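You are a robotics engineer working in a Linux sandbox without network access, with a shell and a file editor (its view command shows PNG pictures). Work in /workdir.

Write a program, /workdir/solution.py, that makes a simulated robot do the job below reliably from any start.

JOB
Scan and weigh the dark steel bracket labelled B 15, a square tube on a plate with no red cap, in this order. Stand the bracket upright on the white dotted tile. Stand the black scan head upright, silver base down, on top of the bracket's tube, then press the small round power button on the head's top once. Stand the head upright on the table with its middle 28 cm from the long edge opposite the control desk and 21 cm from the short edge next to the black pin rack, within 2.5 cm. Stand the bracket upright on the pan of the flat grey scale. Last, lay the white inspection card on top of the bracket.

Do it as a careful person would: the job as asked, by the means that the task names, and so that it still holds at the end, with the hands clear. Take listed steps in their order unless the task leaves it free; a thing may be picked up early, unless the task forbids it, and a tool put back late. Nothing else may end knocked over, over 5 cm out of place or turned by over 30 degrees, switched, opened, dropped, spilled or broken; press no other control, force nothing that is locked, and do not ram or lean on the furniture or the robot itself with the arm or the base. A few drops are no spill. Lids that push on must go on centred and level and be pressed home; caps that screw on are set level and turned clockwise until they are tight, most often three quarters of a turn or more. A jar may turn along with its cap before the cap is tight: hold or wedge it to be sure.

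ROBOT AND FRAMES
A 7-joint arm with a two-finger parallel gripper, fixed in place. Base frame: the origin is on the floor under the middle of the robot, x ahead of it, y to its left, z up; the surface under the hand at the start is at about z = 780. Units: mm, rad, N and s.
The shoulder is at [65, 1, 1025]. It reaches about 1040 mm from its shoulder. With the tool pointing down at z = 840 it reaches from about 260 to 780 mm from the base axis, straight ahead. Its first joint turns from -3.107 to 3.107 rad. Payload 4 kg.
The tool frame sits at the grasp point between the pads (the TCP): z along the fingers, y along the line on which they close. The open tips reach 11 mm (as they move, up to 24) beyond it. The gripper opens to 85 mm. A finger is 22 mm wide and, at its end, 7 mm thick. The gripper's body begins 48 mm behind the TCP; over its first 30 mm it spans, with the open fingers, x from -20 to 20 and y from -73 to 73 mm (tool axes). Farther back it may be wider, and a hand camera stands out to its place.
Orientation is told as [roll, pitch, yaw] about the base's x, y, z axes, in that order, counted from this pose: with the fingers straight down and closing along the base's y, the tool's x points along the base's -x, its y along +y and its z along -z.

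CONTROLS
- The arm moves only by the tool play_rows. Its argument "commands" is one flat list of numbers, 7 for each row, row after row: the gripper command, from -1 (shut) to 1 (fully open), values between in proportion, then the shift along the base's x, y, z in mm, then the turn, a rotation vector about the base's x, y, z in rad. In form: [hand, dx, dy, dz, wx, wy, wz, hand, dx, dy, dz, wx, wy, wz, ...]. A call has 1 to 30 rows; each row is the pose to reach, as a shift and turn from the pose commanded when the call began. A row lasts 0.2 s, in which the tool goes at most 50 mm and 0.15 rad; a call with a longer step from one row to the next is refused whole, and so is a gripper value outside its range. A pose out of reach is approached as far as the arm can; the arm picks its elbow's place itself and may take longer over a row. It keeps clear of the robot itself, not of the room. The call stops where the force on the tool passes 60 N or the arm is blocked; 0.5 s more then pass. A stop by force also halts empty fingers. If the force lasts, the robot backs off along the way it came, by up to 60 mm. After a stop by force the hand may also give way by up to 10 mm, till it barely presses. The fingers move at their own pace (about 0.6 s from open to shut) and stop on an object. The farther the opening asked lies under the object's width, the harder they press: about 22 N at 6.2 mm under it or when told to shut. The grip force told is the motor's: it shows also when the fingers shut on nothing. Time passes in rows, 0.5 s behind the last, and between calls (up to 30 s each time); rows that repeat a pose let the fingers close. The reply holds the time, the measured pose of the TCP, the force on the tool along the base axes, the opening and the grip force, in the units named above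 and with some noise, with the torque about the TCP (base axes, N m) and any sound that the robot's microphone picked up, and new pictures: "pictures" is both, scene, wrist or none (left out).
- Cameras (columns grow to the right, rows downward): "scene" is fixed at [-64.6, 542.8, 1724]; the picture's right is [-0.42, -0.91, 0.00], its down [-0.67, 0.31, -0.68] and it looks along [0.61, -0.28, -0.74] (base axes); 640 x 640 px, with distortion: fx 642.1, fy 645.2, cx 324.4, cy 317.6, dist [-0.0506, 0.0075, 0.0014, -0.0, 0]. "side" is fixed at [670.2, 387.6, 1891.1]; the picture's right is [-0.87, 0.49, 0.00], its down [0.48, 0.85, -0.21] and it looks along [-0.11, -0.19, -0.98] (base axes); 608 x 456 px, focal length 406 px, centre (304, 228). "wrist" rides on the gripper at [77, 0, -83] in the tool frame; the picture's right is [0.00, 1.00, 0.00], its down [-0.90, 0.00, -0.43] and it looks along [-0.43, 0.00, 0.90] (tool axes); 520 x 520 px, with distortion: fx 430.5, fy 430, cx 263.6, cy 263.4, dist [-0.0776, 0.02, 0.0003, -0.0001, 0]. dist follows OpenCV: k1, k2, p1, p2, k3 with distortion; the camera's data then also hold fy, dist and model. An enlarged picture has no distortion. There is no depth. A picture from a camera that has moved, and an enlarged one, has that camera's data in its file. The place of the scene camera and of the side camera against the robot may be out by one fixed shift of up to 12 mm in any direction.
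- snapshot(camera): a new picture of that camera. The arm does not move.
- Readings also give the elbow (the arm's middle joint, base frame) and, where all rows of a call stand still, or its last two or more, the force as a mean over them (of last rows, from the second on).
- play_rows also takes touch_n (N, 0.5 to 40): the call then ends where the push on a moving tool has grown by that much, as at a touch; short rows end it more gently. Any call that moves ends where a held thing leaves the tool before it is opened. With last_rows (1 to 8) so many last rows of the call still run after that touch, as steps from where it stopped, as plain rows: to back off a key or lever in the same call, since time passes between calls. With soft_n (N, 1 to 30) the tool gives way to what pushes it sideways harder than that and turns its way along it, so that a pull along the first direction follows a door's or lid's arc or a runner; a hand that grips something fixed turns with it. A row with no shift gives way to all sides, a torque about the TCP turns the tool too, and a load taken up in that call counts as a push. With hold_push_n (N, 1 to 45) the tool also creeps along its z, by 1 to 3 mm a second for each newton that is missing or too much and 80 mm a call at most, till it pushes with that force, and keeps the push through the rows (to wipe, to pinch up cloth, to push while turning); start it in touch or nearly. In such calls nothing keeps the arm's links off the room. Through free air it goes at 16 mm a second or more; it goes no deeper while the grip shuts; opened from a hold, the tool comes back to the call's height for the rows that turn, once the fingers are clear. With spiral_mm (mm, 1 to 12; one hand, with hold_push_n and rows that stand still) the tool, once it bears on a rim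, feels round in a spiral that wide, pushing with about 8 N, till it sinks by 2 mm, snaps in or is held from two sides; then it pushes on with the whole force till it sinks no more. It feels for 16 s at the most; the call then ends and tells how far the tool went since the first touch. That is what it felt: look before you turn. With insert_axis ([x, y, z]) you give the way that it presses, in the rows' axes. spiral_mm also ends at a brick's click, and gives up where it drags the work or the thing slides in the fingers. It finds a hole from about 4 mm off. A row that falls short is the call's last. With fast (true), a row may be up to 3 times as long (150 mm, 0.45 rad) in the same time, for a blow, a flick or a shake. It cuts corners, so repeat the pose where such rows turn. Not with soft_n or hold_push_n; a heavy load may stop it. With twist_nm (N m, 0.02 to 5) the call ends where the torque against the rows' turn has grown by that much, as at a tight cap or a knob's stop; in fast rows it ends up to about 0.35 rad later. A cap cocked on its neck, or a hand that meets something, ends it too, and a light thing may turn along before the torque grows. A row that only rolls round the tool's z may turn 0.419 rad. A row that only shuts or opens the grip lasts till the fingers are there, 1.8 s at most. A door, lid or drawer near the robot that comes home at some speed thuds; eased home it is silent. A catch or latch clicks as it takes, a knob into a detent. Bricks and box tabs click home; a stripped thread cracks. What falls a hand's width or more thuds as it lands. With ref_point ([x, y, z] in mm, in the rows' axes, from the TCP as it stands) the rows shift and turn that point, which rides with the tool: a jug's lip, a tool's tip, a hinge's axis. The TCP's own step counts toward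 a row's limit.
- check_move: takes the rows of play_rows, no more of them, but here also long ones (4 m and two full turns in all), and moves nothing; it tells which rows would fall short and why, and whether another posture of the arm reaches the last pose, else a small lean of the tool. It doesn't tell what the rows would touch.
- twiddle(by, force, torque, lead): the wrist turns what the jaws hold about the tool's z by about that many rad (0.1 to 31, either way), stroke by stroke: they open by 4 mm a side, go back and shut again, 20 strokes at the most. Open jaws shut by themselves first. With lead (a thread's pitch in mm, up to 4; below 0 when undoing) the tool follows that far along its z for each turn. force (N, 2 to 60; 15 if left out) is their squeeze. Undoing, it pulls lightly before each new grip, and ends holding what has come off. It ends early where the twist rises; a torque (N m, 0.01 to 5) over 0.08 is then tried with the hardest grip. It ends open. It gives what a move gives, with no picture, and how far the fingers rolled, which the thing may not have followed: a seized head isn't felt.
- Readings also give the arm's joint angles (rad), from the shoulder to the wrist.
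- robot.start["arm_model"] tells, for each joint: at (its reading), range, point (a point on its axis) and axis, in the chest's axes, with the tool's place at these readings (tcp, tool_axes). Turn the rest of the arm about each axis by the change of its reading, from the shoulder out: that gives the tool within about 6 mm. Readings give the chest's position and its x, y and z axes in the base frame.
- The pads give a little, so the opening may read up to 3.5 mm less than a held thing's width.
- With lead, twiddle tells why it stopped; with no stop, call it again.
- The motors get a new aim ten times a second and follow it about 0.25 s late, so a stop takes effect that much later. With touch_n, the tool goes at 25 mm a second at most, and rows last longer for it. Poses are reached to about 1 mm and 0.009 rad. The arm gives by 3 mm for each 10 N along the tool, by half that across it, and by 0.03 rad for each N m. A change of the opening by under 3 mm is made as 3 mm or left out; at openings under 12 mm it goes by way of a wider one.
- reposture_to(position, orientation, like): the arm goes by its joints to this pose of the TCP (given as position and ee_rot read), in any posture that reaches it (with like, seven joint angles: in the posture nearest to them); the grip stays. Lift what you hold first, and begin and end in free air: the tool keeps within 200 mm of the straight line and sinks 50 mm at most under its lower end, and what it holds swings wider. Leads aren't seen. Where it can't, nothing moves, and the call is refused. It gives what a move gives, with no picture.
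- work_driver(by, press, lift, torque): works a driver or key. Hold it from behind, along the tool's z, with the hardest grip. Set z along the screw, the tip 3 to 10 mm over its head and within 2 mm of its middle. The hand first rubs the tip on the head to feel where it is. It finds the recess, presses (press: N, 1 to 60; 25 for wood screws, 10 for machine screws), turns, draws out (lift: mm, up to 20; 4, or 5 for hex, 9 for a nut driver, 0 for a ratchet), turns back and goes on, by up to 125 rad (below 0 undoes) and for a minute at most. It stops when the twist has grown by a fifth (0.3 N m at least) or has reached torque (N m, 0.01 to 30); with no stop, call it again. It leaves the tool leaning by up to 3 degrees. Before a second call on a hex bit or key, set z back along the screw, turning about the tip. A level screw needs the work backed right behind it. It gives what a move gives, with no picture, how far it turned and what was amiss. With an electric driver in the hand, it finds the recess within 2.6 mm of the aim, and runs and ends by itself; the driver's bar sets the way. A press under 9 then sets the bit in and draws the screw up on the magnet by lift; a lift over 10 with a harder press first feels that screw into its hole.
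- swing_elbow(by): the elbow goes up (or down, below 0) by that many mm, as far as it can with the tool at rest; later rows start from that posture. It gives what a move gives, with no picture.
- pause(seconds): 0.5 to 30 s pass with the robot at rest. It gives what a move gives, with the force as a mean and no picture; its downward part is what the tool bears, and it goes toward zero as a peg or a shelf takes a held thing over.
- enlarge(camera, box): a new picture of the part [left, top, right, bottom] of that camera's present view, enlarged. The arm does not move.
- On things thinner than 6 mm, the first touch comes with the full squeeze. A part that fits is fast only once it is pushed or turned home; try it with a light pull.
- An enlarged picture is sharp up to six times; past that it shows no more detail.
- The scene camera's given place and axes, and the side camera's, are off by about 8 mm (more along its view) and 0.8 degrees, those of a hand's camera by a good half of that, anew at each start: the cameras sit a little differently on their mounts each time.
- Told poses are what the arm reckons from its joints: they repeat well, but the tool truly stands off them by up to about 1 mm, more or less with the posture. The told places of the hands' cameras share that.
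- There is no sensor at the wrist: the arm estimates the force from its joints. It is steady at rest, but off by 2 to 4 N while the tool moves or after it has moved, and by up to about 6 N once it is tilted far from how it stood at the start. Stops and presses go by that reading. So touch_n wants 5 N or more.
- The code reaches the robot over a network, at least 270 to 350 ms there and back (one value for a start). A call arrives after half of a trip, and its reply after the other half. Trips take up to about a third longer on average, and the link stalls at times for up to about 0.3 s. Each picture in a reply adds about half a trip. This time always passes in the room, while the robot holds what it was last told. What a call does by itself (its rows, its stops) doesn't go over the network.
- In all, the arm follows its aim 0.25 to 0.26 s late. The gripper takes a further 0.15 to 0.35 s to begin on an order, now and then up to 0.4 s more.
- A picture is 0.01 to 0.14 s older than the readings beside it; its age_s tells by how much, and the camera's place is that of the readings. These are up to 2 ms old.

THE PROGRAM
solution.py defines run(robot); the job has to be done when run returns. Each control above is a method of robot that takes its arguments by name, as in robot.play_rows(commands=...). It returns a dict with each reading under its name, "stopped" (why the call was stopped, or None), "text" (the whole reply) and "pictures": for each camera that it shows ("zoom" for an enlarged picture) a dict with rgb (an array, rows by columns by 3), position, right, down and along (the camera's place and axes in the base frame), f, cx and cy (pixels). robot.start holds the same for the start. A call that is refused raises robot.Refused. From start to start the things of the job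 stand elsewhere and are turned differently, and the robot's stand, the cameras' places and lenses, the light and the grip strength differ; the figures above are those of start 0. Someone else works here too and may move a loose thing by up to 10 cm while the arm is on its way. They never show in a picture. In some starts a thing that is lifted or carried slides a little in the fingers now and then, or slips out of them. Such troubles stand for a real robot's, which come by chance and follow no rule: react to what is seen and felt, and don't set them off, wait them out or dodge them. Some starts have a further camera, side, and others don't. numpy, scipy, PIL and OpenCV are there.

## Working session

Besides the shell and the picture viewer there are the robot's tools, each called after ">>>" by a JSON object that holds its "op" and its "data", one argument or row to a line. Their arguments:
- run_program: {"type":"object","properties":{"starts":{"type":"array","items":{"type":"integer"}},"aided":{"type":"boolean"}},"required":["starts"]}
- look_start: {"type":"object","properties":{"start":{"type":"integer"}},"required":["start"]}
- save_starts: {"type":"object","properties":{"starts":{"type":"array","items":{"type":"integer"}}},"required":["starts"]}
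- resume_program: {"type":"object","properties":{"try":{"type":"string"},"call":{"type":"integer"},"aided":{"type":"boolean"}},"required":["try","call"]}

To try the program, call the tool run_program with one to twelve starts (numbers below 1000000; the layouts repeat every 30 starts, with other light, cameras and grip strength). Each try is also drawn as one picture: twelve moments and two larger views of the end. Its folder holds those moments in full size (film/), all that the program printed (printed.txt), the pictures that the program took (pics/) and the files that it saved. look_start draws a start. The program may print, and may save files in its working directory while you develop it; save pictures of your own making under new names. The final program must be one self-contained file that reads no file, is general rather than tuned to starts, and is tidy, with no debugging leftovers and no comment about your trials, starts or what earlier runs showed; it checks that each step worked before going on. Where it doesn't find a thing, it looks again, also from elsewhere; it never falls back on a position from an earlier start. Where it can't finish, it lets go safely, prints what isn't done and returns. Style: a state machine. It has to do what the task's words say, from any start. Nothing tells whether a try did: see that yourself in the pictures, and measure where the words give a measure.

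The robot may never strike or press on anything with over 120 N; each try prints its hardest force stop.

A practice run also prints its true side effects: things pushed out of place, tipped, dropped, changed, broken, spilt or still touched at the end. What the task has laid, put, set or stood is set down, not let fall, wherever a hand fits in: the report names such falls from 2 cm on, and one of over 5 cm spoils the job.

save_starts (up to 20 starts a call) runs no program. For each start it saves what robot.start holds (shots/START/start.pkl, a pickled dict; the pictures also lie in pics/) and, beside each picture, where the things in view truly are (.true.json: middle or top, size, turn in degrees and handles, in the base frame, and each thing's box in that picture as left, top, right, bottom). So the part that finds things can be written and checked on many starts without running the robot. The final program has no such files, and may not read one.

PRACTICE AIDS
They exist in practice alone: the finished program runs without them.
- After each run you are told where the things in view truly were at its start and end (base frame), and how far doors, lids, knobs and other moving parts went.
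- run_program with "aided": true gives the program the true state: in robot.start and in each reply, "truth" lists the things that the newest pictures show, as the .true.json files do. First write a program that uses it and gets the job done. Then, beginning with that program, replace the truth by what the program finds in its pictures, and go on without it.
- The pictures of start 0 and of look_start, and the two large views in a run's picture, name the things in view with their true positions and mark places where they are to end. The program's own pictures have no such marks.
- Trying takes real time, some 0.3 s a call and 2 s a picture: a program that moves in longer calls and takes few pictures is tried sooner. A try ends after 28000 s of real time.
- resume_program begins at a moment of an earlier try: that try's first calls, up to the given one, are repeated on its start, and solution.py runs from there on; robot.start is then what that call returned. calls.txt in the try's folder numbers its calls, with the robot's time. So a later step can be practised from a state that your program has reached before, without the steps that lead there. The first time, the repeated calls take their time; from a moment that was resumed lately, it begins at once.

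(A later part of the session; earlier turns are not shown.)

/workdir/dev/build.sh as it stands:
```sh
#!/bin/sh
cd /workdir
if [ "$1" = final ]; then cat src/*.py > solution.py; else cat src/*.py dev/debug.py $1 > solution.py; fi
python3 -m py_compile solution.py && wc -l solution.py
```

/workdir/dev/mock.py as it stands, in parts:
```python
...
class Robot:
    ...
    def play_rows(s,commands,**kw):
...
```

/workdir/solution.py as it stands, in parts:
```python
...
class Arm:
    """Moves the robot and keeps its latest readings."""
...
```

View /workdir/v/a.png

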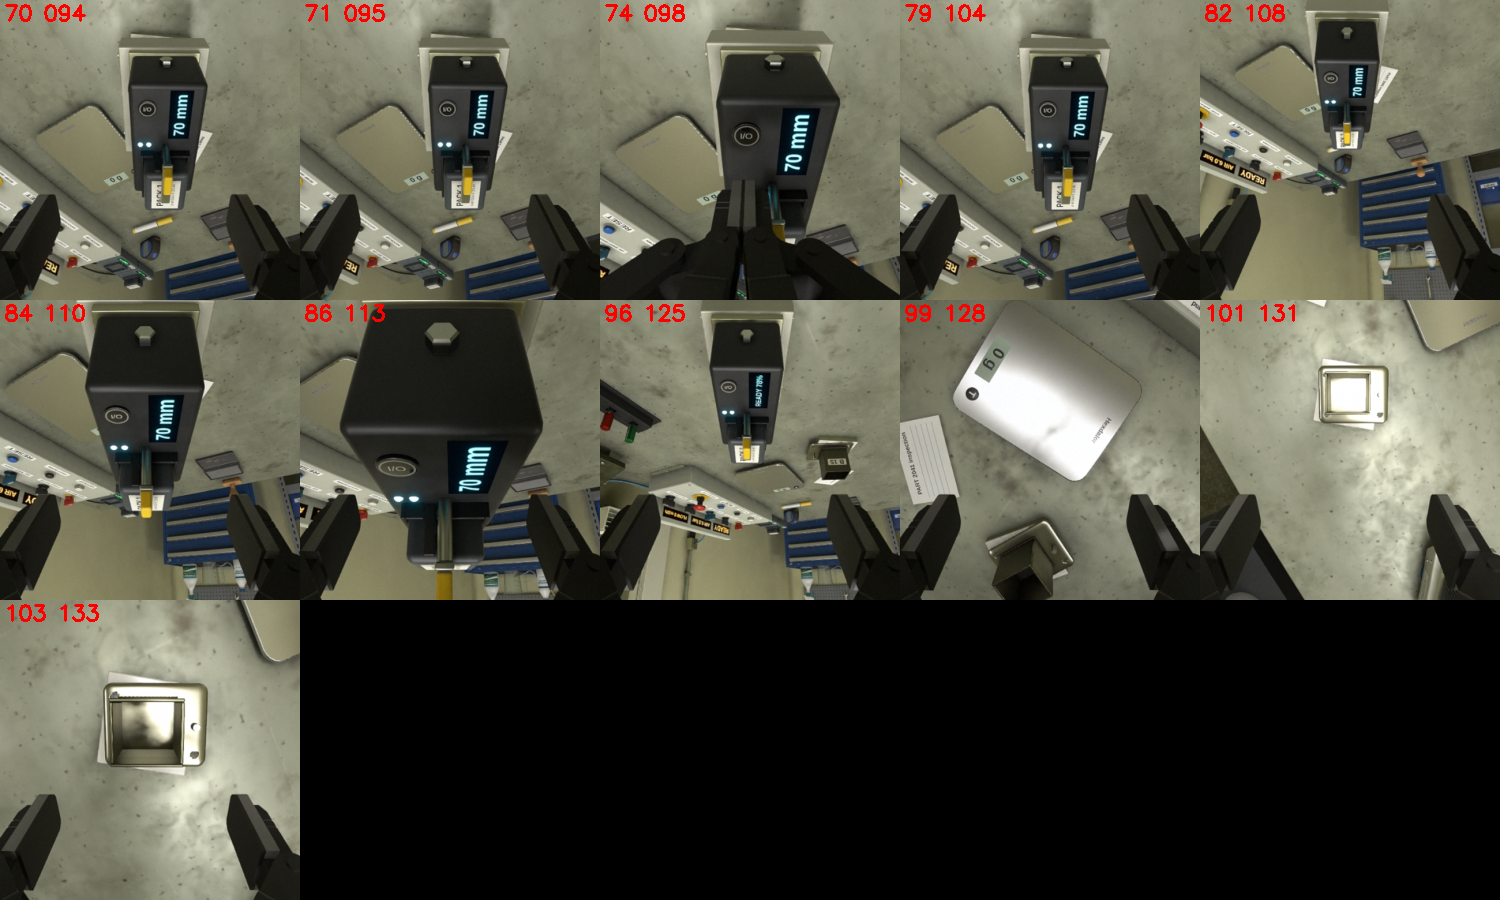

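View /workdir/v/b.png

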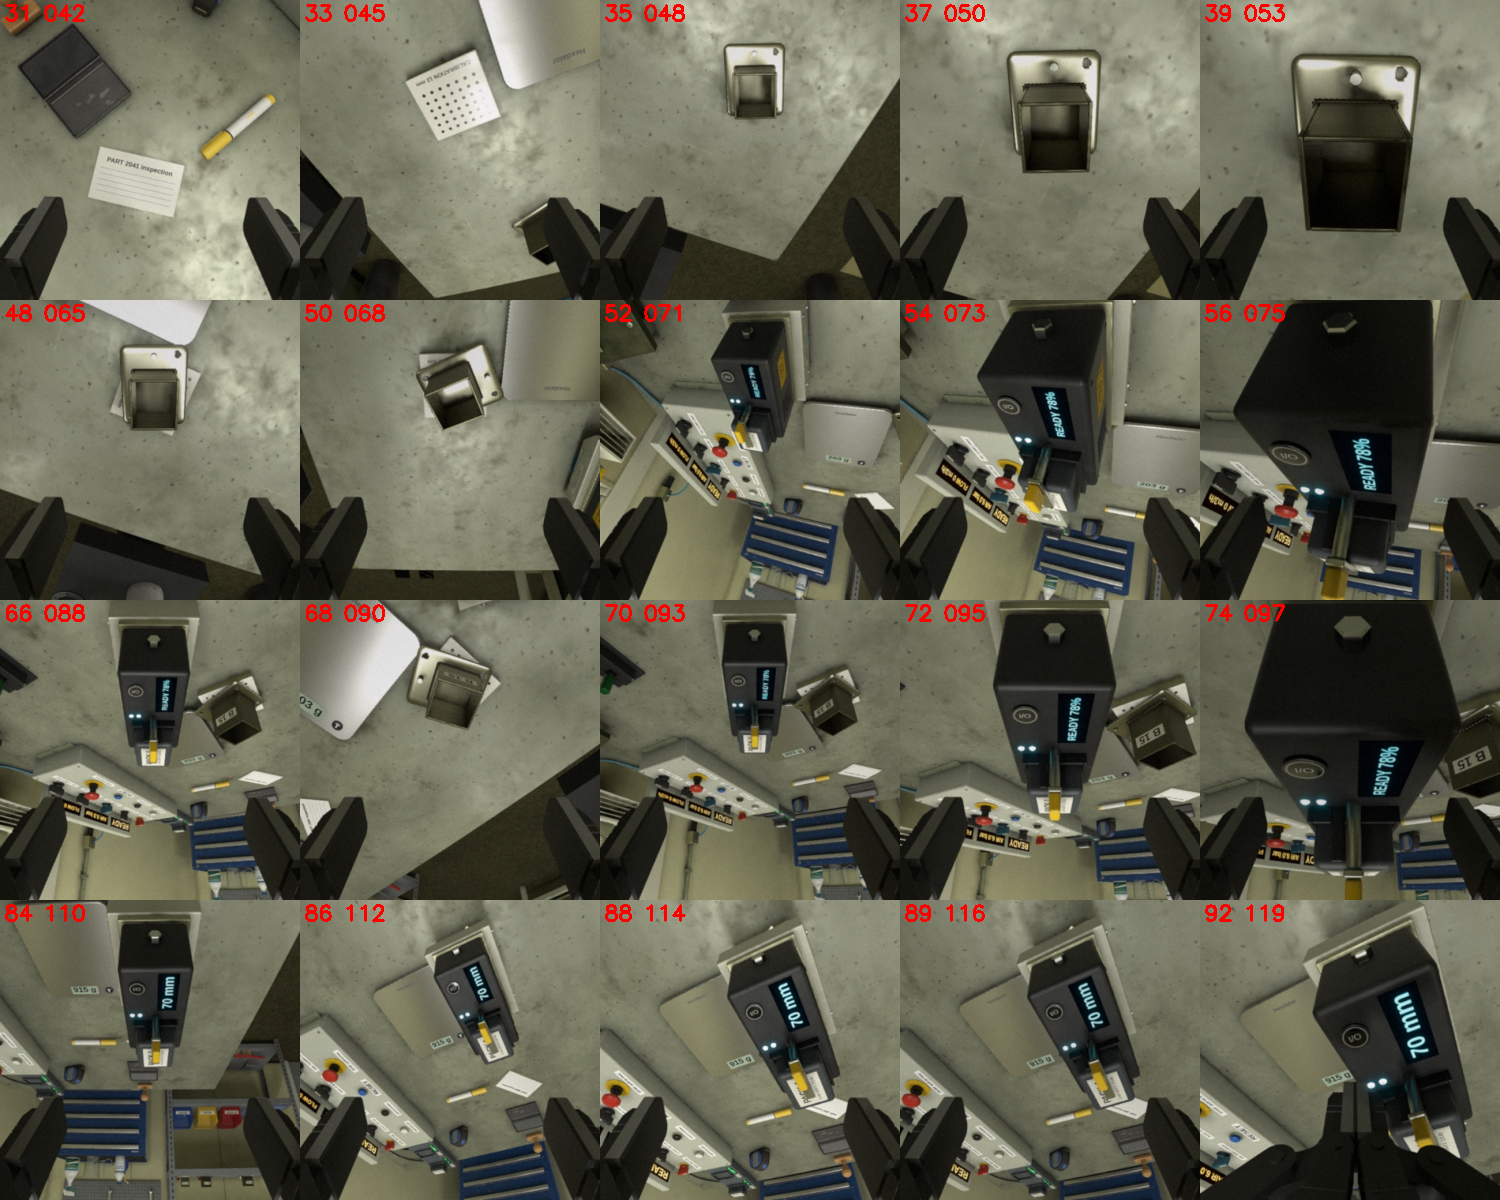

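```bash
cd /workdir && cat dev/resume.py; cat dev/log.py | head -40; cat dev/debug.py; python3 - <<'E'
import glob,cv2,numpy as np
ims=[]
for d in sorted(glob.glob('runs/03[1247]_*')):
    allp=[f for f in sorted(glob.glob(d+'/pics/*_wrist.png'))]
    im=cv2.imread(allp[-1])[110:410,110:410]
    im=cv2.resize(im,(170,170),interpolation=cv2.INTER_AREA); cv2.putText(im,d.split('start')[1],(4,16),0,0.55,(0,0,255),2); ims.append(im)
cols=8
cv2.imwrite('v/a.png',np.vstack([np.hstack(ims[i:i+cols]) for i in range(0,len(ims),cols)]))
E
```

```text
"""python3 dev/resume.py RUN_DIR STATE : builds a solution.py that begins in STATE with what that run knew."""
import sys,re,pickle,os,numpy as np
d,state=sys.argv[1:3]
start=int(d.rstrip('/').split('start')[-1])
log=open(d+'/log.txt').read()
t=re.search(r'TABLE \[(.*?)\] (\S+)',log); level=float(re.search(r'level (\S+)',log)[1])
st=pickle.load(open(f'/workdir/shots/{start%30}/start.pkl','rb'))
open('/tmp/resume_tail.py','w').write(f'''

def _run(robot):
    print('arm_model' in robot.start)
    robot.start.setdefault('arm_model', {st['arm_model']!r})
    job = Job(robot)
    job.eyes.mount, job.eyes.calibrated = np.array({np.load(d+'/mount.npy').tolist()}), True
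    job.workplace.level = {level}
    job.workplace.table = stand(*{[float(x) for x in t[1].split()]}, {float(t[2])} * DEG)
    for shape in (TILE, SCALE, HEAD, BRACKET):
        job.eyes.find(shape)
    job.workplace.handled.add(CARD)
    job.run(State.{state})
''')
os.system('sh /workdir/dev/build.sh /tmp/resume_tail.py')
"""python3 dev/log.py RUN[:START],... [state-regex] [q] : short log.  Without a state only the notable lines."""
import sys,glob,re
files=[]
for run in sys.argv[1].split(','):
    n,_,s=run.partition(':')
    files+=sorted(glob.glob(f'/workdir/runs/{int(n):03d}_start{s or "*"}/log.txt'))
for f in files:
    print('==',f.split('/')[-2]); st=''; see=[]; conf=[]; holding=False
    for l in open(f):
        l=l.rstrip()
        if l.startswith('STATE'): st=l.split()[1]
        if len(sys.argv)>2:
            if re.search(sys.argv[2],st) and not re.fullmatch(r"   \. \d+ snapshot \{'camera': '\w+'\}",l):
                l=re.sub(r' T\[[^]]*\]','',l); l=re.sub(r'stopped in row \d+: the force on the tool changed[^"]*?\'','touch',l)
                l=re.sub(r' q( -?\d\.\d){7}','',l) if len(sys.argv)<4 else l
                print(l[:220].replace('   . ',' ').replace('  ',' '))
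        elif l.startswith('  SEE'): see.append(re.search(r' (\d\.\d\d) ',l)[1])
        elif l.startswith('  SIGHT'):
            m=re.search(r'err \[(.*?)\] (\S+)$',l); e=[float(x) for x in m[1].split()]+[float(m[2])] if m else [0]
            w,sc=re.search(r' (\d+) (\d\.\d\d) ',l).groups()
            if 'marker' in l or 'MISSED' in l or (max(map(abs,e))>(60 if w=='700' else 3.5) and (st!='calibrate' or w=='700')) or float(sc)<0.5: print(st,l[:100])
            see=[]
        elif l.startswith('confirm'): conf.append(('P' if st[0]=='p' else l.split()[-3][0])+l.split()[-2].lstrip('0'))
        elif l.startswith('   .'):
            op=re.search(r' op (\S+) ',l); op=float(op[1]) if op else 85
            moved=re.search(r'\[(bracket|scan head|tile|scale|card) \(.*',l)
            odd=moved and ((op>83 and st!='card_to_edge' and ' play 4 ' not in l) or re.search(r'\[(tile|scale) ',l) or any(float(t)>(7 if n=='card' else 3) for n,t in re.findall(r'\[([a-z ]+) \([^)]*, (\S+)\)\]',l)))
            if odd or re.search(r'REFUSED|left the tool|heard|fell|out of reach|passed|blocked',l) and not (st=='card_to_edge' and 'left the tool' in l) and not (st=='press_button' and 'click' in l):
                print(st,re.sub(r' T\[[^]]*\]| q( -?\d\.\d){7}','',l)[:230].replace('   . ',' '))
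        elif l.startswith(('  MOUNT','  TABLE')): pass
        elif not l.startswith(('STATE','  PLAN')): print(re.sub(r'(\.\d\d)\d+',r'\1',l)[:200])
    print('  confirm',' '.join(conf))


# ---- development logging (not part of the final program)
import time as _time
np.set_printoptions(precision=1, suppress=True, linewidth=200)
_NAMES = {'welded bracket': BRACKET, 'black scan head': HEAD, 'calibration tile': TILE, 'parts scale pan': SCALE, 'index card': CARD}
_KNOWN = ('time_s', 'position', 'ee_rot', 'wrist_force', 'ft_torque', 'opening', 'finger_force', 'joint angles', 'elbow',
          'chest position', 'chest axes', "joints allow a turn about the tool's z of")


class _Logged:
    def __init__(self, robot):
        self.robot, self.start, self.Refused, self.n, self.truth, self.told = robot, robot.start, robot.Refused, 0, {}, {}
        self.shots, self.state, self.last = [], '', {k: robot.start[k] for k in ('position', 'ee_rot', 'opening')}

    def __getattr__(self, name):
        def call(**kw):
            try:
                r = getattr(self.robot, name)(**kw)
            except self.Refused as e:
                print('   . REFUSED', name, str(e)[:200])
                raise
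            self.n += 1
            note = ''
            for t in r.get('truth', []):
                if t['name'] in _NAMES:
                    sh = _NAMES[t['name']]
                    c = t.get('centre', t.get('top'))
                    z = t['foot_top_z'][0] if 'foot_top_z' in t else 780
                    self.truth[sh] = stand(c[0], c[1] + (18 if sh is SCALE else 0), z, t['yaw'] * DEG) @ shift(-8.75 * (sh is BRACKET), 0, 0)
                    now = (*c, t['yaw'], t.get('tilt', 0))
                    if sh in self.told and np.abs(np.subtract(now, self.told[sh])).max() > 1.5:
                        note += f' [{sh.name} {now}]'
                    self.told[sh] = now
                elif t['name'] == 'welding table top':
                    self.corner = np.array(t['top']) - [445, 670, 0]
                elif t.get('now') and t['name'] not in ('near clamp arm', 'air supply valve'):
                    note += f" [{t['name']} {t['now']}]"
            if name in ('snapshot', 'enlarge'):
                print(f'   . {self.n} {name} {kw}{note}')
                for cam, pic in r['pictures'].items():
                    self.shots.append((cam, list(pic['position']), pic['age_s'] if 'age_s' in pic else 0, self.state, self.last,
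                                       {t['name']: t for t in r.get('truth', []) if t['name'] in _NAMES}))
                with open('shots.pkl', 'wb') as f:
                    __import__('pickle').dump(self.shots, f)
                return r
            self.last = {k: r[k] for k in ('position', 'ee_rot', 'opening')}
            extra = [l[:70] for l in r['text'].split('\n') if l.split(':')[0] not in _KNOWN and not l.startswith('mean force')]
            opts = {k: v for k, v in kw.items() if k not in ('commands', 'position', 'orientation', 'like')}
            print(f"   . {self.n} {r['time_s']:.0f}s {name[:4]} {len(kw.get('commands', [])) // 7} {opts or ''} p{r['position']} F{r['wrist_force']} T{r['ft_torque']} op {r['opening']} {r['finger_force']}",
                  'q', ' '.join(f'{a:.1f}' for a in r['joint angles']), extra or '', note)
            return r
        return call


def _error(robot, shape, pose):
    if shape not in robot.truth:
        return ''
    t = robot.truth[shape]
    d = place_of(pose) - place_of(t)
    return f"err {d} {wrap(yaw_of(pose) - yaw_of(t), math.pi if shape is CARD else 2 * math.pi) / DEG:.1f}"


_search, _run = search, run


def run(robot):
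    global search
    robot = _Logged(robot)

    def search(shape, view, *a, **k):
        pose, merit = _search(shape, view, *a, **k)
        if pose is not None:
            print(f'  SEE {shape.name} {merit:.2f} {place_of(pose)} {yaw_of(pose) / DEG:.0f}', _error(robot, shape, pose))
        return pose, merit

    sight = Eyes.match

    def sighted(self, shape, view, guess, within, step=7.0):
        merit, pose = sight(self, shape, view, guess, within, step)
        print(f'  SIGHT {shape.name} {within} {merit:.2f}', 'MISSED' * (merit < shape.least), f'{place_of(pose)} {_error(robot, shape, pose)}')
        return merit, pose
    Eyes.match = sighted

    def confirm(self, shape):
        pose, merit = settle(shape, [self.workplace.where[shape]], self.wrist_view())
        print('confirm', shape.name, round(merit, 2), round(apart(pose, self.workplace.where[shape]), 1))
        return merit > 0.25
    Eyes.confirm = confirm

    def wrap_state(name):
        method = getattr(Job, name)

        def logged(self):
            print(f'STATE {name} cpu {_time.process_time():.0f}')
            robot.state = name
            result = method(self)
            if name == 'calibrate':
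                m = self.eyes.mount
                print('  MOUNT', m[:3, 3], Rotation.from_matrix(m[:3, :3]).as_rotvec() / DEG, 'level', self.workplace.level, _error(robot, TILE, self.where[TILE]))
                np.save('mount.npy', m)
            if name == 'measure_table':
                print('  TABLE', place_of(self.workplace.table), yaw_of(self.workplace.table) / DEG, getattr(robot, 'corner', ''))
            return result
        setattr(Job, name, logged)

    for state in State:
        if hasattr(Job, state.name.lower()):
            wrap_state(state.name.lower())
    rank = Pilot.rank

    def ranked(self, options, *a):
        t0 = _time.process_time()
        plans = rank(self, options, *a)
        if plans:
            o = plans[0].option
            o = [(round(x.cost, 1), x.width, round(x.skew / DEG)) if isinstance(x, Grip) else np.round(place_of(x) if np.ndim(x) == 2 else x, 2).tolist() for x in (o if isinstance(o, tuple) else [o])]
            print(f'  PLAN {plans[0].cost - min(c for c, _ in options):.1f} {o} {plans[0].posture} cpu {_time.process_time() - t0:.1f}')
        return plans
    Pilot.rank = ranked
    import sys

    class Tee:
        def __init__(self):
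            self.file, self.out = open('log.txt', 'w'), sys.stdout

        def write(self, text):
            self.file.write(text)
            self.file.flush()
            if text.startswith(('Could', 'Not done', 'The job')):
                self.out.write(text[:110] + '\n')

        def flush(self):
            pass
    with contextlib.redirect_stdout(Tee()):
        _run(robot)
```

View /workdir/v/a.png

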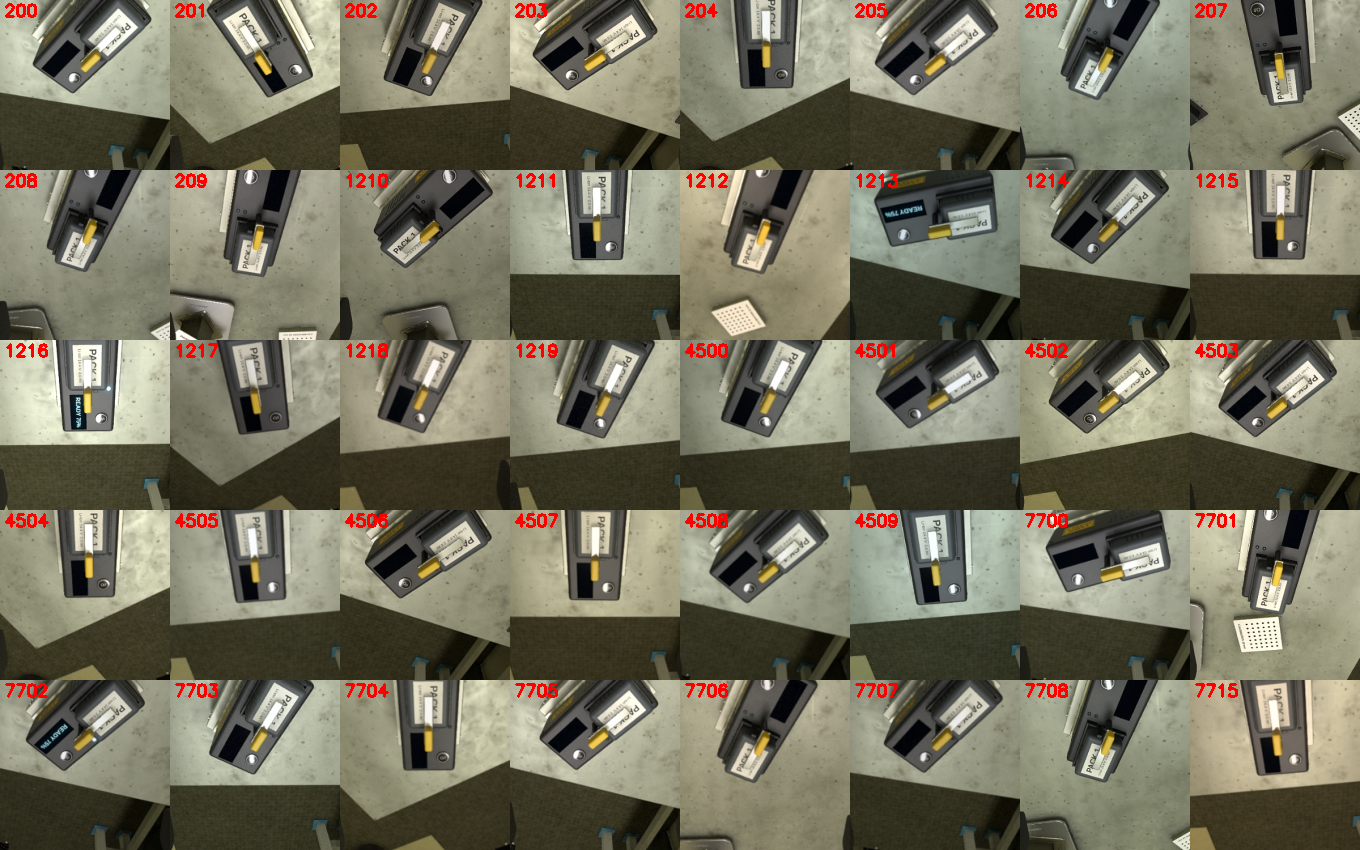

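```bash
cd /workdir && grep -h -i "click" runs/0[12]*/log.txt runs/031*/log.txt | sed -E 's/ T\[[^]]*\]| q( -?[0-9]\.[0-9]){7}//g' | cut -c1-260 | tail -45; python3 dev/log.py 31:200 press_button; for s in 032_start1213 032_start1216 037_start7702; do cat runs/$s/printed.txt; done
```

```text
   . 79 213s play 21 {'touch_n': 9} p[406.6, 391.1, 1034.0] F[1.5, 2.0, 0.6] op 0.0 12.7 ['heard: click', 'stopped in row 21: the force on the tool changed by as much as was ask']  [scan head power button 1.4]
   . 90 253s play 21 {'touch_n': 9} p[572.0, 6.8, 1034.6] F[0.5, -0.3, 3.7] op 0.0 25.4 ['heard: click', 'stopped in row 21: the force on the tool changed by as much as was ask']  [scan head power button 1.4]
   . 86 225s play 20 {'touch_n': 9} p[349.4, 216.5, 1034.6] F[0.1, -2.2, 0.6] op 0.0 28.5 ['heard: click', 'stopped in row 18: the force on the tool changed by as much as was ask']  [scan head power button 1.4]
   . 107 292s play 22 {'touch_n': 9} p[561.6, 150.4, 1035.8] F[0.3, 1.1, 3.4] op 0.0 29.4 ['heard: click', 'stopped in row 21: the force on the tool changed by as much as was ask']  [scan head power button 1.5] [scale (696.0, 262.0, 798.0, -180.0, 0)]
   . 89 241s play 21 {'touch_n': 9} p[524.2, 276.5, 1034.2] F[0.7, 0.4, 2.5] op 0.0 34.2 ['heard: click', 'stopped in row 21: the force on the tool changed by as much as was ask']  [scan head power button 1.4]
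   . 74 210s play 22 {'touch_n': 9} p[327.6, 134.7, 1034.7] F[0.6, -0.1, 1.7] op 0.0 29.4 ['heard: click', 'stopped in row 22: the force on the tool changed by as much as was ask']  [scan head power button 1.4]
   . 91 252s play 22 {'touch_n': 9} p[509.3, 71.8, 1034.3] F[-0.5, 0.1, 1.8] op 0.0 34.8 ['heard: click', 'stopped in row 20: the force on the tool changed by as much as was ask']  [scan head power button 1.4]
   . 108 292s play 21 {'touch_n': 9} p[401.9, 208.2, 1034.3] F[-1.3, -0.3, 2.3] op 0.0 16.4 ['heard: click', 'stopped in row 20: the force on the tool changed by as much as was ask']  [scan head power button 1.5]
   . 90 248s play 21 {'touch_n': 9} p[417.3, 339.8, 1034.2] F[-2.1, -0.6, 9.2] op 0.0 24.1 ['heard: click']  [scan head power button 1.5]
   . 95 246s play 22 {'touch_n': 9} p[542.0, 139.7, 1034.5] F[-2.2, -1.4, 0.8] op 0.0 16.3 ['heard: click', 'stopped in row 22: the force on the tool changed by as much as was ask']  [scan head power button 1.4]
   . 98 266s play 22 {'touch_n': 9} p[393.1, 210.0, 1034.6] F[-0.1, 0.1, 3.0] op 0.0 30.9 ['heard: click', 'stopped in row 21: the force on the tool changed by as much as was ask']  [scan head power button 1.5]
   . 75 210s play 21 {'touch_n': 9} p[299.2, 159.9, 1034.6] F[0.5, 0.8, 2.0] op 0.0 19.2 ['heard: click', 'stopped in row 20: the force on the tool changed by as much as was ask']  [scan head power button 1.4]
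   . 73 204s play 22 {'touch_n': 9} p[378.9, 274.7, 1034.6] F[1.7, -1.0, 1.8] op 0.0 25.1 ['heard: click', 'stopped in row 20: the force on the tool changed by as much as was ask']  [scan head power button 1.5]
   . 81 210s play 21 {'touch_n': 9} p[527.0, 247.6, 1034.4] F[-0.5, 0.4, 2.6] op 0.0 22.6 ['heard: click', 'stopped in row 21: the force on the tool changed by as much as was ask']  [scan head power button 1.5]
   . 112 304s play 21 {'touch_n': 9} p[497.8, 446.4, 1034.5] F[-0.4, 1.8, 7.1] op 0.0 23.4 ['heard: click']  [scan head power button 1.5]
   . 83 232s play 21 {'touch_n': 9} p[477.2, 399.1, 1034.6] F[1.6, 0.3, 9.3] op 0.0 18.9 ['heard: click']  [scan head power button 1.5]
   . 74 192s play 21 {'touch_n': 9} p[426.9, 390.1, 1034.5] F[-0.4, 0.3, 2.6] op 0.0 14.2 ['heard: click', 'stopped in row 21: the force on the tool changed by as much as was ask']  [scan head power button 1.5]
   . 75 188s play 21 {'touch_n': 9} p[394.5, 204.5, 1034.8] F[0.2, 0.7, 0.7] op 0.0 34.2 ['heard: click', 'stopped in row 20: the force on the tool changed by as much as was ask']  [scan head power button 1.5]
   . 93 250s play 22 {'touch_n': 9} p[371.5, 280.5, 1035.0] F[0.3, -1.1, 2.1] op 0.0 11.3 ['heard: click', 'stopped in row 21: the force on the tool changed by as much as was ask']  [scan head power button 1.5]
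   . 74 195s play 22 {'touch_n': 9} p[305.8, 260.8, 1034.5] F[-0.1, 1.5, 1.8] op 0.0 27.7 ['heard: click', 'stopped in row 22: the force on the tool changed by as much as was ask']  [scan head power button 1.5]
   . 94 248s play 22 {'touch_n': 9} p[523.6, 400.9, 1033.5] F[0.6, -0.4, 6.5] op 0.0 26.9 ['heard: click']  [scan head power button 1.5]
   . 278 717s play 17 {'touch_n': 6} p[666.9, 359.7, 823.4] F[2.3, 0.3, 2.9] op 34.8 0.7 ['heard: click', 'stopped in row 17: the force on the tool changed by as much as was ask']  [card (653.0, 353.0, 801.0, 3.0, 1)] [parts scale tare button 0.8]
   . 76 196s play 22 {'touch_n': 9} p[460.2, 150.8, 1034.5] F[0.6, -0.7, 2.4] op 0.0 15.3 ['heard: click', 'stopped in row 21: the force on the tool changed by as much as was ask']  [scan head power button 1.4]
   . 74 195s play 21 {'touch_n': 9} p[494.9, 279.5, 1035.1] F[1.3, 0.5, -0.4] op 0.0 26.0 ['heard: click', 'stopped in row 20: the force on the tool changed by as much as was ask']  [scan head power button 1.4]
   . 94 246s play 22 {'touch_n': 9} p[548.9, 315.3, 1034.5] F[0.8, 0.3, 1.3] op 0.0 20.6 ['heard: click', 'stopped in row 22: the force on the tool changed by as much as was ask']  [scan head power button 1.5]
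   . 106 282s play 21 {'touch_n': 9} p[490.6, 297.8, 1033.6] F[-0.8, -0.1, 0.6] op 0.0 26.2 ['heard: click', 'stopped in row 21: the force on the tool changed by as much as was ask']  [scan head power button 1.5]
   . 113 304s play 22 {'touch_n': 9} p[511.9, 69.2, 1034.3] F[-0.1, 0.2, 0.3] op 0.0 35.0 ['heard: click', 'stopped in row 22: the force on the tool changed by as much as was ask']  [scan head power button 1.5]
   . 109 287s play 22 {'touch_n': 9} p[523.9, 402.3, 1033.4] F[0.1, 0.2, 7.0] op 0.0 27.1 ['heard: click']  [scan head power button 1.5]
   . 77 199s play 21 {'touch_n': 9} p[411.2, 132.9, 1034.2] F[1.5, 1.7, 0.7] op 0.0 18.0 ['heard: click', 'stopped in row 20: the force on the tool changed by as much as was ask']  [scan head power button 1.4]
   . 76 212s play 22 {'touch_n': 9} p[355.1, 375.6, 1034.8] F[0.5, -0.9, 4.4] op 0.0 16.3 ['heard: click', 'stopped in row 20: the force on the tool changed by as much as was ask']  [scan head power button 1.4]
   . 96 260s play 22 {'touch_n': 9} p[520.4, 504.4, 1034.4] F[-0.9, -0.4, 7.4] op 0.0 30.4 ['heard: click']  [scan head power button 1.5]
   . 94 256s play 21 {'touch_n': 9} p[422.9, 341.7, 1034.4] F[-1.2, 0.3, 3.6] op 0.0 25.9 ['heard: click', 'stopped in row 21: the force on the tool changed by as much as was ask']  [scan head power button 1.5]
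   . 82 215s play 22 {'touch_n': 9} p[278.7, 300.3, 1034.5] F[-0.8, 1.5, 3.0] op 0.0 11.3 ['heard: click', 'stopped in row 21: the force on the tool changed by as much as was ask']  [scan head power button 1.5]
   . 94 250s play 22 {'touch_n': 9} p[555.2, 14.0, 1034.3] F[-1.9, 0.6, 6.8] op 0.0 16.0 ['heard: click']  [scan head power button 1.5]
   . 96 248s play 21 {'touch_n': 9} p[522.7, 401.3, 1033.6] F[-2.0, -0.3, 5.9] op 0.0 22.6 ['heard: click'] 
   . 80 225s play 22 {'touch_n': 9} p[459.9, 152.6, 1034.9] F[0.3, -0.3, 1.3] op 0.0 23.9 ['heard: click', 'stopped in row 21: the force on the tool changed by as much as was ask'] 
   . 76 201s play 22 {'touch_n': 9} p[492.4, 278.2, 1034.3] F[0.6, 0.2, 2.3] op 0.0 20.9 ['heard: click', 'stopped in row 22: the force on the tool changed by as much as was ask'] 
   . 99 269s play 22 {'touch_n': 9} p[568.4, 319.9, 1034.4] F[0.5, -1.5, 9.5] op 0.0 23.4 ['heard: click'] 
   . 77 195s play 22 {'touch_n': 9} p[408.3, 136.6, 1034.5] F[-0.8, -0.1, 2.5] op 0.0 20.9 ['heard: click', 'stopped in row 20: the force on the tool changed by as much as was ask'] 
   . 76 202s play 22 {'touch_n': 9} p[358.9, 373.0, 1034.9] F[-0.1, 0.4, 2.6] op 0.0 14.7 ['heard: click', 'stopped in row 22: the force on the tool changed by as much as was ask'] 
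   . 96 259s play 22 {'touch_n': 9} p[519.8, 499.8, 1035.5] F[0.1, -0.5, 4.3] op 0.0 32.5 ['heard: click'] 
   . 112 299s play 22 {'touch_n': 9} p[558.4, 150.6, 1034.5] F[1.4, -0.6, 3.2] op 0.0 32.2 ['heard: click', 'stopped in row 22: the force on the tool changed by as much as was ask'] 
   . 94 240s play 22 {'touch_n': 9} p[422.1, 342.7, 1034.5] F[-0.1, -0.3, 2.2] op 0.0 17.9 ['heard: click', 'stopped in row 21: the force on the tool changed by as much as was ask'] 
   . 77 212s play 23 {'touch_n': 9} p[298.3, 312.0, 1034.1] F[-1.6, -2.1, 2.5] op 0.0 10.1 ['heard: click', 'stopped in row 21: the force on the tool changed by as much as was ask'] 
== 031_start200
STATE press_button cpu 25
 PLAN 0.0 [0.0, 0.26] None cpu 0.0
 87 229s play 7 p[500.4, 328.5, 1241.2] F[-0.4, 0.6, -0.6] op 85.1 0.0
 SEE scan head 0.40 [518.7 491.5 780.8] 90
 SEE scan head 0.85 [504.1 445.1 866.8] -91
 SEE scan head 0.35 [497.1 487.7 796.8] -91
 SEE scan head 0.16 [615.4 323.9 798.8] 104
 SIGHT scan head 130 0.89 [504.1 445.1 866.8]
 89 233s play 8 p[521.9, 369.2, 1152.1] F[-0.2, 0.6, 0.3] op 85.1 0.0
 SEE scan head 0.32 [514.8 527.9 780.8] -90
 SEE scan head 0.81 [504. 445.3 866.8] -91
 SEE scan head 0.31 [513.1 484.8 796.8] -92
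 SEE scan head 0.18 [647.7 322.6 798.8] -172
 SIGHT scan head 130 0.86 [504. 445.3 866.8]
 92 238s play 4 p[521.9, 369.2, 1152.3] F[-0.1, 0.7, 0.3] op 0.0 27.1
 93 241s play 9 p[523.5, 401.9, 1070.6] F[-0.7, 0.7, -0.2] op 0.0 26.9
confirm scan head 0.52 0.2
 95 243s play 8 p[522.1, 401.0, 1045.3] F[-0.8, 0.7, -0.6] op 0.0 27.0
 96 248s play 21 {'touch_n': 9} p[522.7, 401.3, 1033.6] F[-2.0, -0.3, 5.9] op 0.0 22.6 ['heard: click']
 97 252s play 12 p[522.6, 369.9, 1147.1] F[-1.4, 1.7, 0.2] op 0.0 26.4
 98 254s play 4 p[522.6, 370.0, 1148.0] F[-1.3, 1.9, 0.1] op 85.1 0.1
 100 257s play 8 p[500.9, 327.3, 1242.0] F[-0.2, 0.3, 0.1] op 85.1 0.1
  confirm 
The job is done.
Could not slide the card over the table's edge: a move was cut short (the arm fell short of its pose).
The job is done.
Could not slide the card over the table's edge: the card is not where it was seen.
The job is done.
```

```bash
cd /workdir && python3 - <<'E'
import glob
for d in sorted(glob.glob('runs/03[247]_*')):
    calls=[l.split() for l in open(d+'/calls.txt')]
    k=[i for i in range(len(calls)-1) if calls[i][3]=='snapshot' and calls[i+1][3]=='snapshot' and i>55]
    i=k[0]
    print(d[-10:],calls[i][0],[ (c[3][:4],round(float(c[1])-float(p[1]),1)) for p,c in zip(calls[i+1:i+10],calls[i+2:i+11])])
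E
```

```text
_start1210 84 [('play', 2.9), ('play', 2.6), ('snap', 0.4), ('play', 2.7), ('play', 5.3), ('play', 3.2), ('play', 2.5), ('snap', 0.3), ('play', 2.7)]
_start1211 71 [('play', 2.9), ('play', 2.7), ('snap', 0.3), ('play', 2.7), ('play', 4.9), ('play', 3.2), ('play', 2.7), ('snap', 0.4), ('play', 2.6)]
_start1212 88 [('play', 2.8), ('play', 2.5), ('snap', 0.3), ('play', 2.6), ('play', 5.3), ('play', 3.1), ('play', 2.4), ('snap', 0.3), ('play', 2.5)]
_start1213 91 [('play', 3.0), ('play', 2.6), ('snap', 0.3), ('play', 2.5), ('play', 5.7), ('play', 3.2), ('play', 2.7), ('snap', 0.3), ('play', 2.6)]
_start1214 71 [('play', 2.8), ('play', 2.6), ('snap', 0.4), ('play', 2.6), ('play', 5.0), ('play', 3.3), ('play', 2.4), ('snap', 0.3), ('play', 2.6)]
_start1215 89 [('play', 2.6), ('play', 2.6), ('snap', 0.3), ('play', 2.6), ('play', 5.1), ('play', 3.3), ('play', 2.2), ('snap', 0.4), ('play', 2.5)]
_start1216 71 [('play', 2.6), ('play', 2.7), ('snap', 0.3), ('play', 2.6), ('play', 5.5), ('play', 3.2), ('play', 2.2), ('snap', 0.3), ('play', 2.8)]
_start1217 84 [('play', 2.6), ('play', 2.6), ('snap', 0.3), ('play', 2.6), ('play', 4.4), ('play', 3.2), ('play', 2.5), ('snap', 0.3), ('play', 2.6)]
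_start1218 93 [('play', 2.6), ('play', 2.6), ('snap', 0.3), ('play', 2.6), ('play', 5.5), ('play', 3.2), ('play', 2.4), ('snap', 0.3), ('play', 2.6)]
_start1219 84 [('play', 2.8), ('play', 2.6), ('snap', 0.3), ('play', 2.6), ('play', 4.5), ('play', 3.2), ('play', 2.4), ('snap', 0.3), ('play', 2.6)]
_start4500 93 [('play', 2.5), ('play', 2.6), ('snap', 0.3), ('play', 2.6), ('play', 4.9), ('play', 3.2), ('play', 2.4), ('snap', 0.3), ('play', 2.6)]
_start4501 101 [('play', 2.4), ('play', 2.8), ('snap', 0.3), ('play', 2.7), ('play', 5.4), ('play', 3.3), ('play', 2.5), ('snap', 0.3), ('play', 2.7)]
_start4502 88 [('play', 2.8), ('play', 2.7), ('snap', 0.3), ('play', 2.7), ('play', 4.9), ('play', 3.2), ('play', 2.5), ('snap', 0.3), ('play', 2.7)]
_start4503 87 [('play', 2.8), ('play', 2.7), ('snap', 0.3), ('play', 2.6), ('play', 4.8), ('play', 3.3), ('play', 2.4), ('snap', 0.3), ('play', 2.6)]
_start4504 87 [('play', 2.8), ('play', 2.8), ('snap', 0.3), ('play', 2.7), ('play', 5.7), ('play', 3.2), ('play', 2.5), ('snap', 0.3), ('play', 2.7)]
_start4505 79 [('play', 3.0), ('play', 2.7), ('snap', 0.3), ('play', 2.6), ('play', 5.1), ('play', 3.3), ('play', 2.2), ('snap', 0.3), ('play', 2.7)]
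_start4506 71 [('play', 2.6), ('play', 2.6), ('snap', 0.3), ('play', 2.5), ('play', 5.1), ('play', 3.2), ('play', 2.3), ('snap', 0.3), ('play', 2.6)]
_start4507 71 [('play', 2.7), ('play', 2.7), ('snap', 0.4), ('play', 2.8), ('play', 5.5), ('play', 3.2), ('play', 2.5), ('snap', 0.4), ('play', 2.6)]
_start4508 89 [('play', 2.6), ('play', 2.6), ('snap', 0.3), ('play', 2.7), ('play', 5.7), ('play', 3.2), ('play', 2.5), ('snap', 0.3), ('play', 2.7)]
_start4509 72 [('play', 2.8), ('play', 2.7), ('snap', 0.4), ('play', 2.8), ('play', 5.6), ('play', 3.3), ('play', 2.5), ('snap', 0.4), ('play', 2.6)]
_start7700 90 [('play', 2.6), ('play', 2.6), ('snap', 0.3), ('play', 2.6), ('play', 5.2), ('play', 3.2), ('play', 2.4), ('snap', 0.3), ('play', 2.6)]
_start7701 83 [('play', 2.6), ('play', 2.7), ('snap', 0.3), ('play', 2.7), ('play', 4.8), ('play', 3.3), ('play', 2.4), ('snap', 0.4), ('play', 2.6)]
_start7702 70 [('play', 3.3), ('play', 2.7), ('snap', 0.3), ('play', 2.7), ('play', 5.1), ('play', 3.3), ('play', 2.4), ('snap', 0.4), ('play', 2.7)]
_start7703 110 [('play', 2.5), ('play', 2.6), ('snap', 0.3), ('play', 2.6), ('play', 5.5), ('play', 3.2), ('play', 2.2), ('snap', 0.3), ('play', 2.6)]
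_start7704 70 [('play', 2.5), ('play', 2.7), ('snap', 0.3), ('play', 2.5), ('play', 5.2), ('play', 3.2), ('play', 2.4), ('snap', 0.3), ('play', 2.5)]
_start7705 73 [('play', 2.9), ('play', 2.6), ('snap', 0.4), ('play', 2.6), ('play', 5.2), ('play', 3.3), ('play', 2.4), ('snap', 0.4), ('play', 2.6)]
_start7706 89 [('play', 2.9), ('play', 2.7), ('snap', 0.4), ('play', 2.7), ('play', 5.3), ('play', 3.2), ('play', 2.5), ('snap', 0.4), ('play', 2.6)]
_start7707 88 [('play', 2.5), ('play', 2.6), ('snap', 0.3), ('play', 2.5), ('play', 5.4), ('play', 3.1), ('play', 2.4), ('snap', 0.3), ('play', 2.6)]
_start7708 88 [('play', 2.6), ('play', 2.6), ('snap', 0.3), ('play', 2.7), ('play', 5.2), ('play', 3.2), ('play', 2.4), ('snap', 0.4), ('play', 2.6)]
_start7715 71 [('play', 2.6), ('play', 2.5), ('snap', 0.3), ('play', 2.6), ('play', 4.8), ('play', 3.2), ('play', 2.4), ('snap', 0.3), ('play', 2.6)]
```

```bash
cd /workdir && cat > /tmp/tail1.py <<'E'


def run(robot):
    print(robot.start['text'])
    print([t for t in robot.start.get('truth', []) if 'power' in t['name']])
    r = robot.snapshot(camera='wrist')
    print([t for t in r.get('truth', []) if 'power' in t['name']])
    arm = Arm(robot)
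    for dz in (0.3, 0.3, 0.3, 0.3, 0.3, 0.3, 0.5, 1, 30):
        r = robot.play_rows(commands=[-1, 0, 0, dz, 0, 0, 0] * 2, pictures='wrist')
        print(dz, r['position'], r['wrist_force'], [l for l in r['text'].split('\n') if 'heard' in l], [t.get('now') for t in r.get('truth', []) if 'power' in t['name']])
E
cat src/*.py /tmp/tail1.py > solution.py
```

```text
(no output)
```

>>> {"op": "resume_program", "data": {
  "try": "037_start7702",
  "call": 76,
  "aided": true
}}

```text
start 7702: the program ran to its end; ended at 226 s after 10 calls; force stops 0; side effects: none; picture: runs/038_start7702/film.png
truly, at the start (base frame, mm): welded bracket middle [435.0, -26.0, 815.0], turned -26.0 degrees; calibration tile middle [474.0, 317.0, 788.0], turned -125.0 degrees; black scan head middle [640.0, 188.0, 868.0], turned -90.0 degrees; scan head power button middle [659.0, 140.0, 923.0], slid to -0.0 (shut 0.0, open 2.0); welding table top top [665.0, 390.0, 780.0], turned 180.0 degrees; parts scale pan top [700.0, 409.0, 798.0], turned 180.0 degrees; index card middle [518.0, 528.0, 781.0], turned 44.0 degrees
truly, at the end (base frame, mm): welded bracket middle [481.0, 313.0, 831.0], turned -26.0 degrees; calibration tile middle [474.0, 317.0, 788.0], turned -125.0 degrees; black scan head middle [476.0, 322.0, 954.0], turned -120.0 degrees; scan head power button middle [468.0, 271.0, 1009.0], slid to -0.0 (shut 0.0, open 2.0); welding table top top [665.0, 390.0, 780.0], turned 180.0 degrees; parts scale pan top [700.0, 409.0, 798.0], turned 180.0 degrees; index card middle [518.0, 528.0, 781.0], turned 44.0 degrees; pack catch lever middle [481.0, 332.0, 1050.0], turned to 0.0 degrees (shut 0.0, open 90.0); battery pack middle [495.0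, 355.0, 1025.0], turned -120.0 degrees; parts scale middle [700.0, 427.0, 789.0], turned 180.0 degrees; parts scale tare button middle [645.0, 513.0, 799.0], slid to -0.0 (shut 0.0, open 2.0)
truly, parts that move: scan head power button slides from 0 (shut) to 2 (open) mm: -0 at the start, -0 to 1.4 on the way, -0 at the end; pack catch lever turns from 0 (shut) to 90 (open) degrees: 0 at the start, 0 to 0 on the way, 0 at the end; parts scale tare button slides from 0 (shut) to 2 (open) mm: -0 at the start, -0 to -0 on the way, -0 at the end; emergency stop button slides from 0 (shut) to 8 (open) mm: 0 at the start, 0 to 0 on the way, 0 at the end; reset button slides from 0 (shut) to 4 (open) mm: -0 at the start, -0 to -0 on the way, -0 at the end; near clamp lever turns from 0 (shut) to 90 (open) degrees: 0 at the start, 0 to 0 on the way, 0 at the end; far clamp lever turns from 0 (shut) to 90 (open) degrees: 0 at the start, 0 to 0 on the way, 0 at the end; near clamp arm turns from 0 (shut) to 55 (open) degrees: -0.3 at the start, -0.3 to -0.3 on the way, -0.3 at the end
time_s: 212.1
position: [472.2, 276.4, 1035.5]
ee_rot: [0.0, -0.26, 1.051]
wrist_force: [3.0, 1.3, 4.5]
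ft_torque: [-0.19, 0.42, 0.0]
opening: 0.0
finger_force: 18.9
joint angles: [0.01, 0.387, -0.71, 1.546, 0.173, 1.056, -2.812]
elbow: [214.9, -4.9, 1415.9]
joints allow a turn about the tool's z of: [0.349, -6.283]
chest position: [-0.1, 0.1, 1024.7]
chest axes: [[1.0, 0.0, 0.0], [0.0, 1.0, 0.0], [0.0, 0.0, 1.0]]
heard: click
stopped in row 21: the force on the tool changed by as much as was asked; the commanded pose now lies on the row's line, as far along as the tool got
[{'name': 'scan head power button', 'centre': [468.0, 271.0, 1007.0], 'handles': [[468.0, 271.0, 1009.0]], 'moves': 'slides', 'axis': [0.0, 0.0, -1.0], 'now': 1.4, 'shut_open': [0.0, 2.0]}]
[{'name': 'scan head power button', 'centre': [468.0, 271.0, 1007.0], 'handles': [[468.0, 271.0, 1009.0]], 'moves': 'slides', 'axis': [0.0, 0.0, -1.0], 'now': 1.4, 'shut_open': [0.0, 2.0]}]
0.3 [472.2, 276.4, 1035.6] [3.0, 1.1, 4.5] [] [1.3]
0.3 [472.2, 276.4, 1036.0] [3.2, 1.3, 4.3] [] [0.9]
0.3 [472.2, 276.4, 1036.0] [3.2, 1.3, 4.3] [] [0.9]
0.3 [472.0, 276.3, 1036.2] [3.2, 1.4, 4.1] [] [0.6]
0.3 [472.0, 276.2, 1036.5] [3.3, 1.3, 4.0] [] [0.3]
0.3 [472.0, 276.0, 1036.7] [3.2, 1.2, 3.7] [] [-0.0]
0.5 [472.0, 276.0, 1036.7] [3.2, 1.4, 3.2] [] [-0.0]
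1 [472.0, 276.2, 1037.8] [2.9, 1.7, 2.4] [] [-0.0]
30 [471.7, 275.8, 1068.8] [2.3, 1.4, -0.5] [] [-0.0]
```

```bash
cd /workdir && cp dev/final_v3.py solution.py; python3 - <<'E'
import glob,cv2,numpy as np
fs=sorted(glob.glob('runs/038_start7702/pics/*_wrist.png')); print(len(fs),[f[-14:] for f in fs[-12:]])
ims=[cv2.resize(cv2.imread(f),(260,260),interpolation=cv2.INTER_AREA) for f in fs[-10:]]
cv2.imwrite('v/a.png',np.vstack([np.hstack(ims[:5]),np.hstack(ims[5:])]))
E
```

```text
10 ['/103_wrist.png', '/104_wrist.png', '/105_wrist.png', '/106_wrist.png', '/107_wrist.png', '/109_wrist.png', '/110_wrist.png', '/111_wrist.png', '/112_wrist.png', '/113_wrist.png']
```

View /workdir/v/a.png

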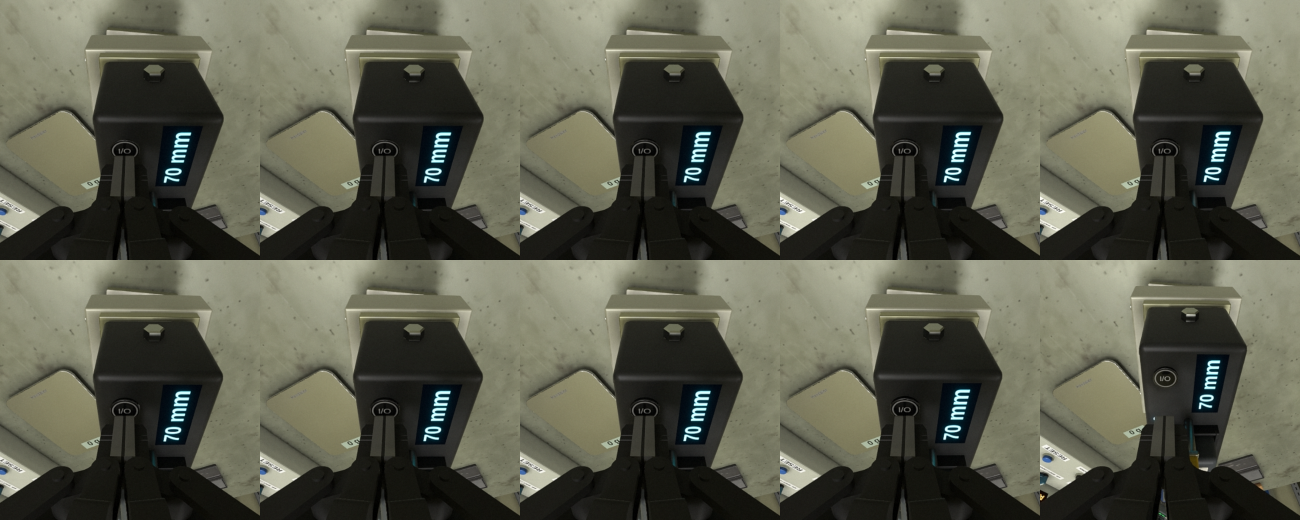

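```bash
cd /workdir && cat > /tmp/tail1.py <<'E'


def run(robot):
    def lit(r):
        im = r['pictures']['wrist']['rgb'][200:420, 300:440].astype(int)
        return int(((im[..., 2] - im[..., 0] > 25) & (im[..., 2] > 150)).sum())

    def show(tag, r):
        print(tag, r['time_s'], r['position'][2], r['wrist_force'][2], [l for l in r['text'].split('\n') if 'heard' in l], (r['stopped'] or '')[:17],
              [t.get('now') for t in r.get('truth', []) if 'power' in t['name']], lit(r))
    top = robot.start['position'][2]
    show('start', robot.play_rows(commands=[-1, 0, 0, 0, 0, 0, 0], pictures='wrist'))
    show('down', robot.play_rows(commands=[-1, 0, 0, -4, 0, 0, 0] + [-1, 0, 0, -8, 0, 0, 0] * 2, pictures='wrist'))
    for dz in [-0.3] * 12 + [-0.6] * 4 + [0.6] * 4 + [0.4] * 8:
        show(dz, robot.play_rows(commands=[-1, 0, 0, dz, 0, 0, 0] * 2, pictures='wrist'))
    r = robot.play_rows(commands=[-1, 0, 0, 8.4, 0, 0, 0] * 2, pictures='wrist')
    for i in range(14):
        depth = 17 + 0.06 * i
        r = robot.play_rows(commands=np.ravel([[-1, 0, 0, -depth * k / 22, 0, 0, 0] for k in range(1, 23)]).tolist(), touch_n=9, pictures='wrist')
        show('press', r)
        up = top - r['position'][2]
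        r = robot.play_rows(commands=np.ravel([[-1, 0, 0, up * k, 0, 0, 0] for k in (0.5, 1, 1)]).tolist(), pictures='wrist')
        show('   up', r)
E
cat src/*.py /tmp/tail1.py > solution.py
```

```text
(no output)
```

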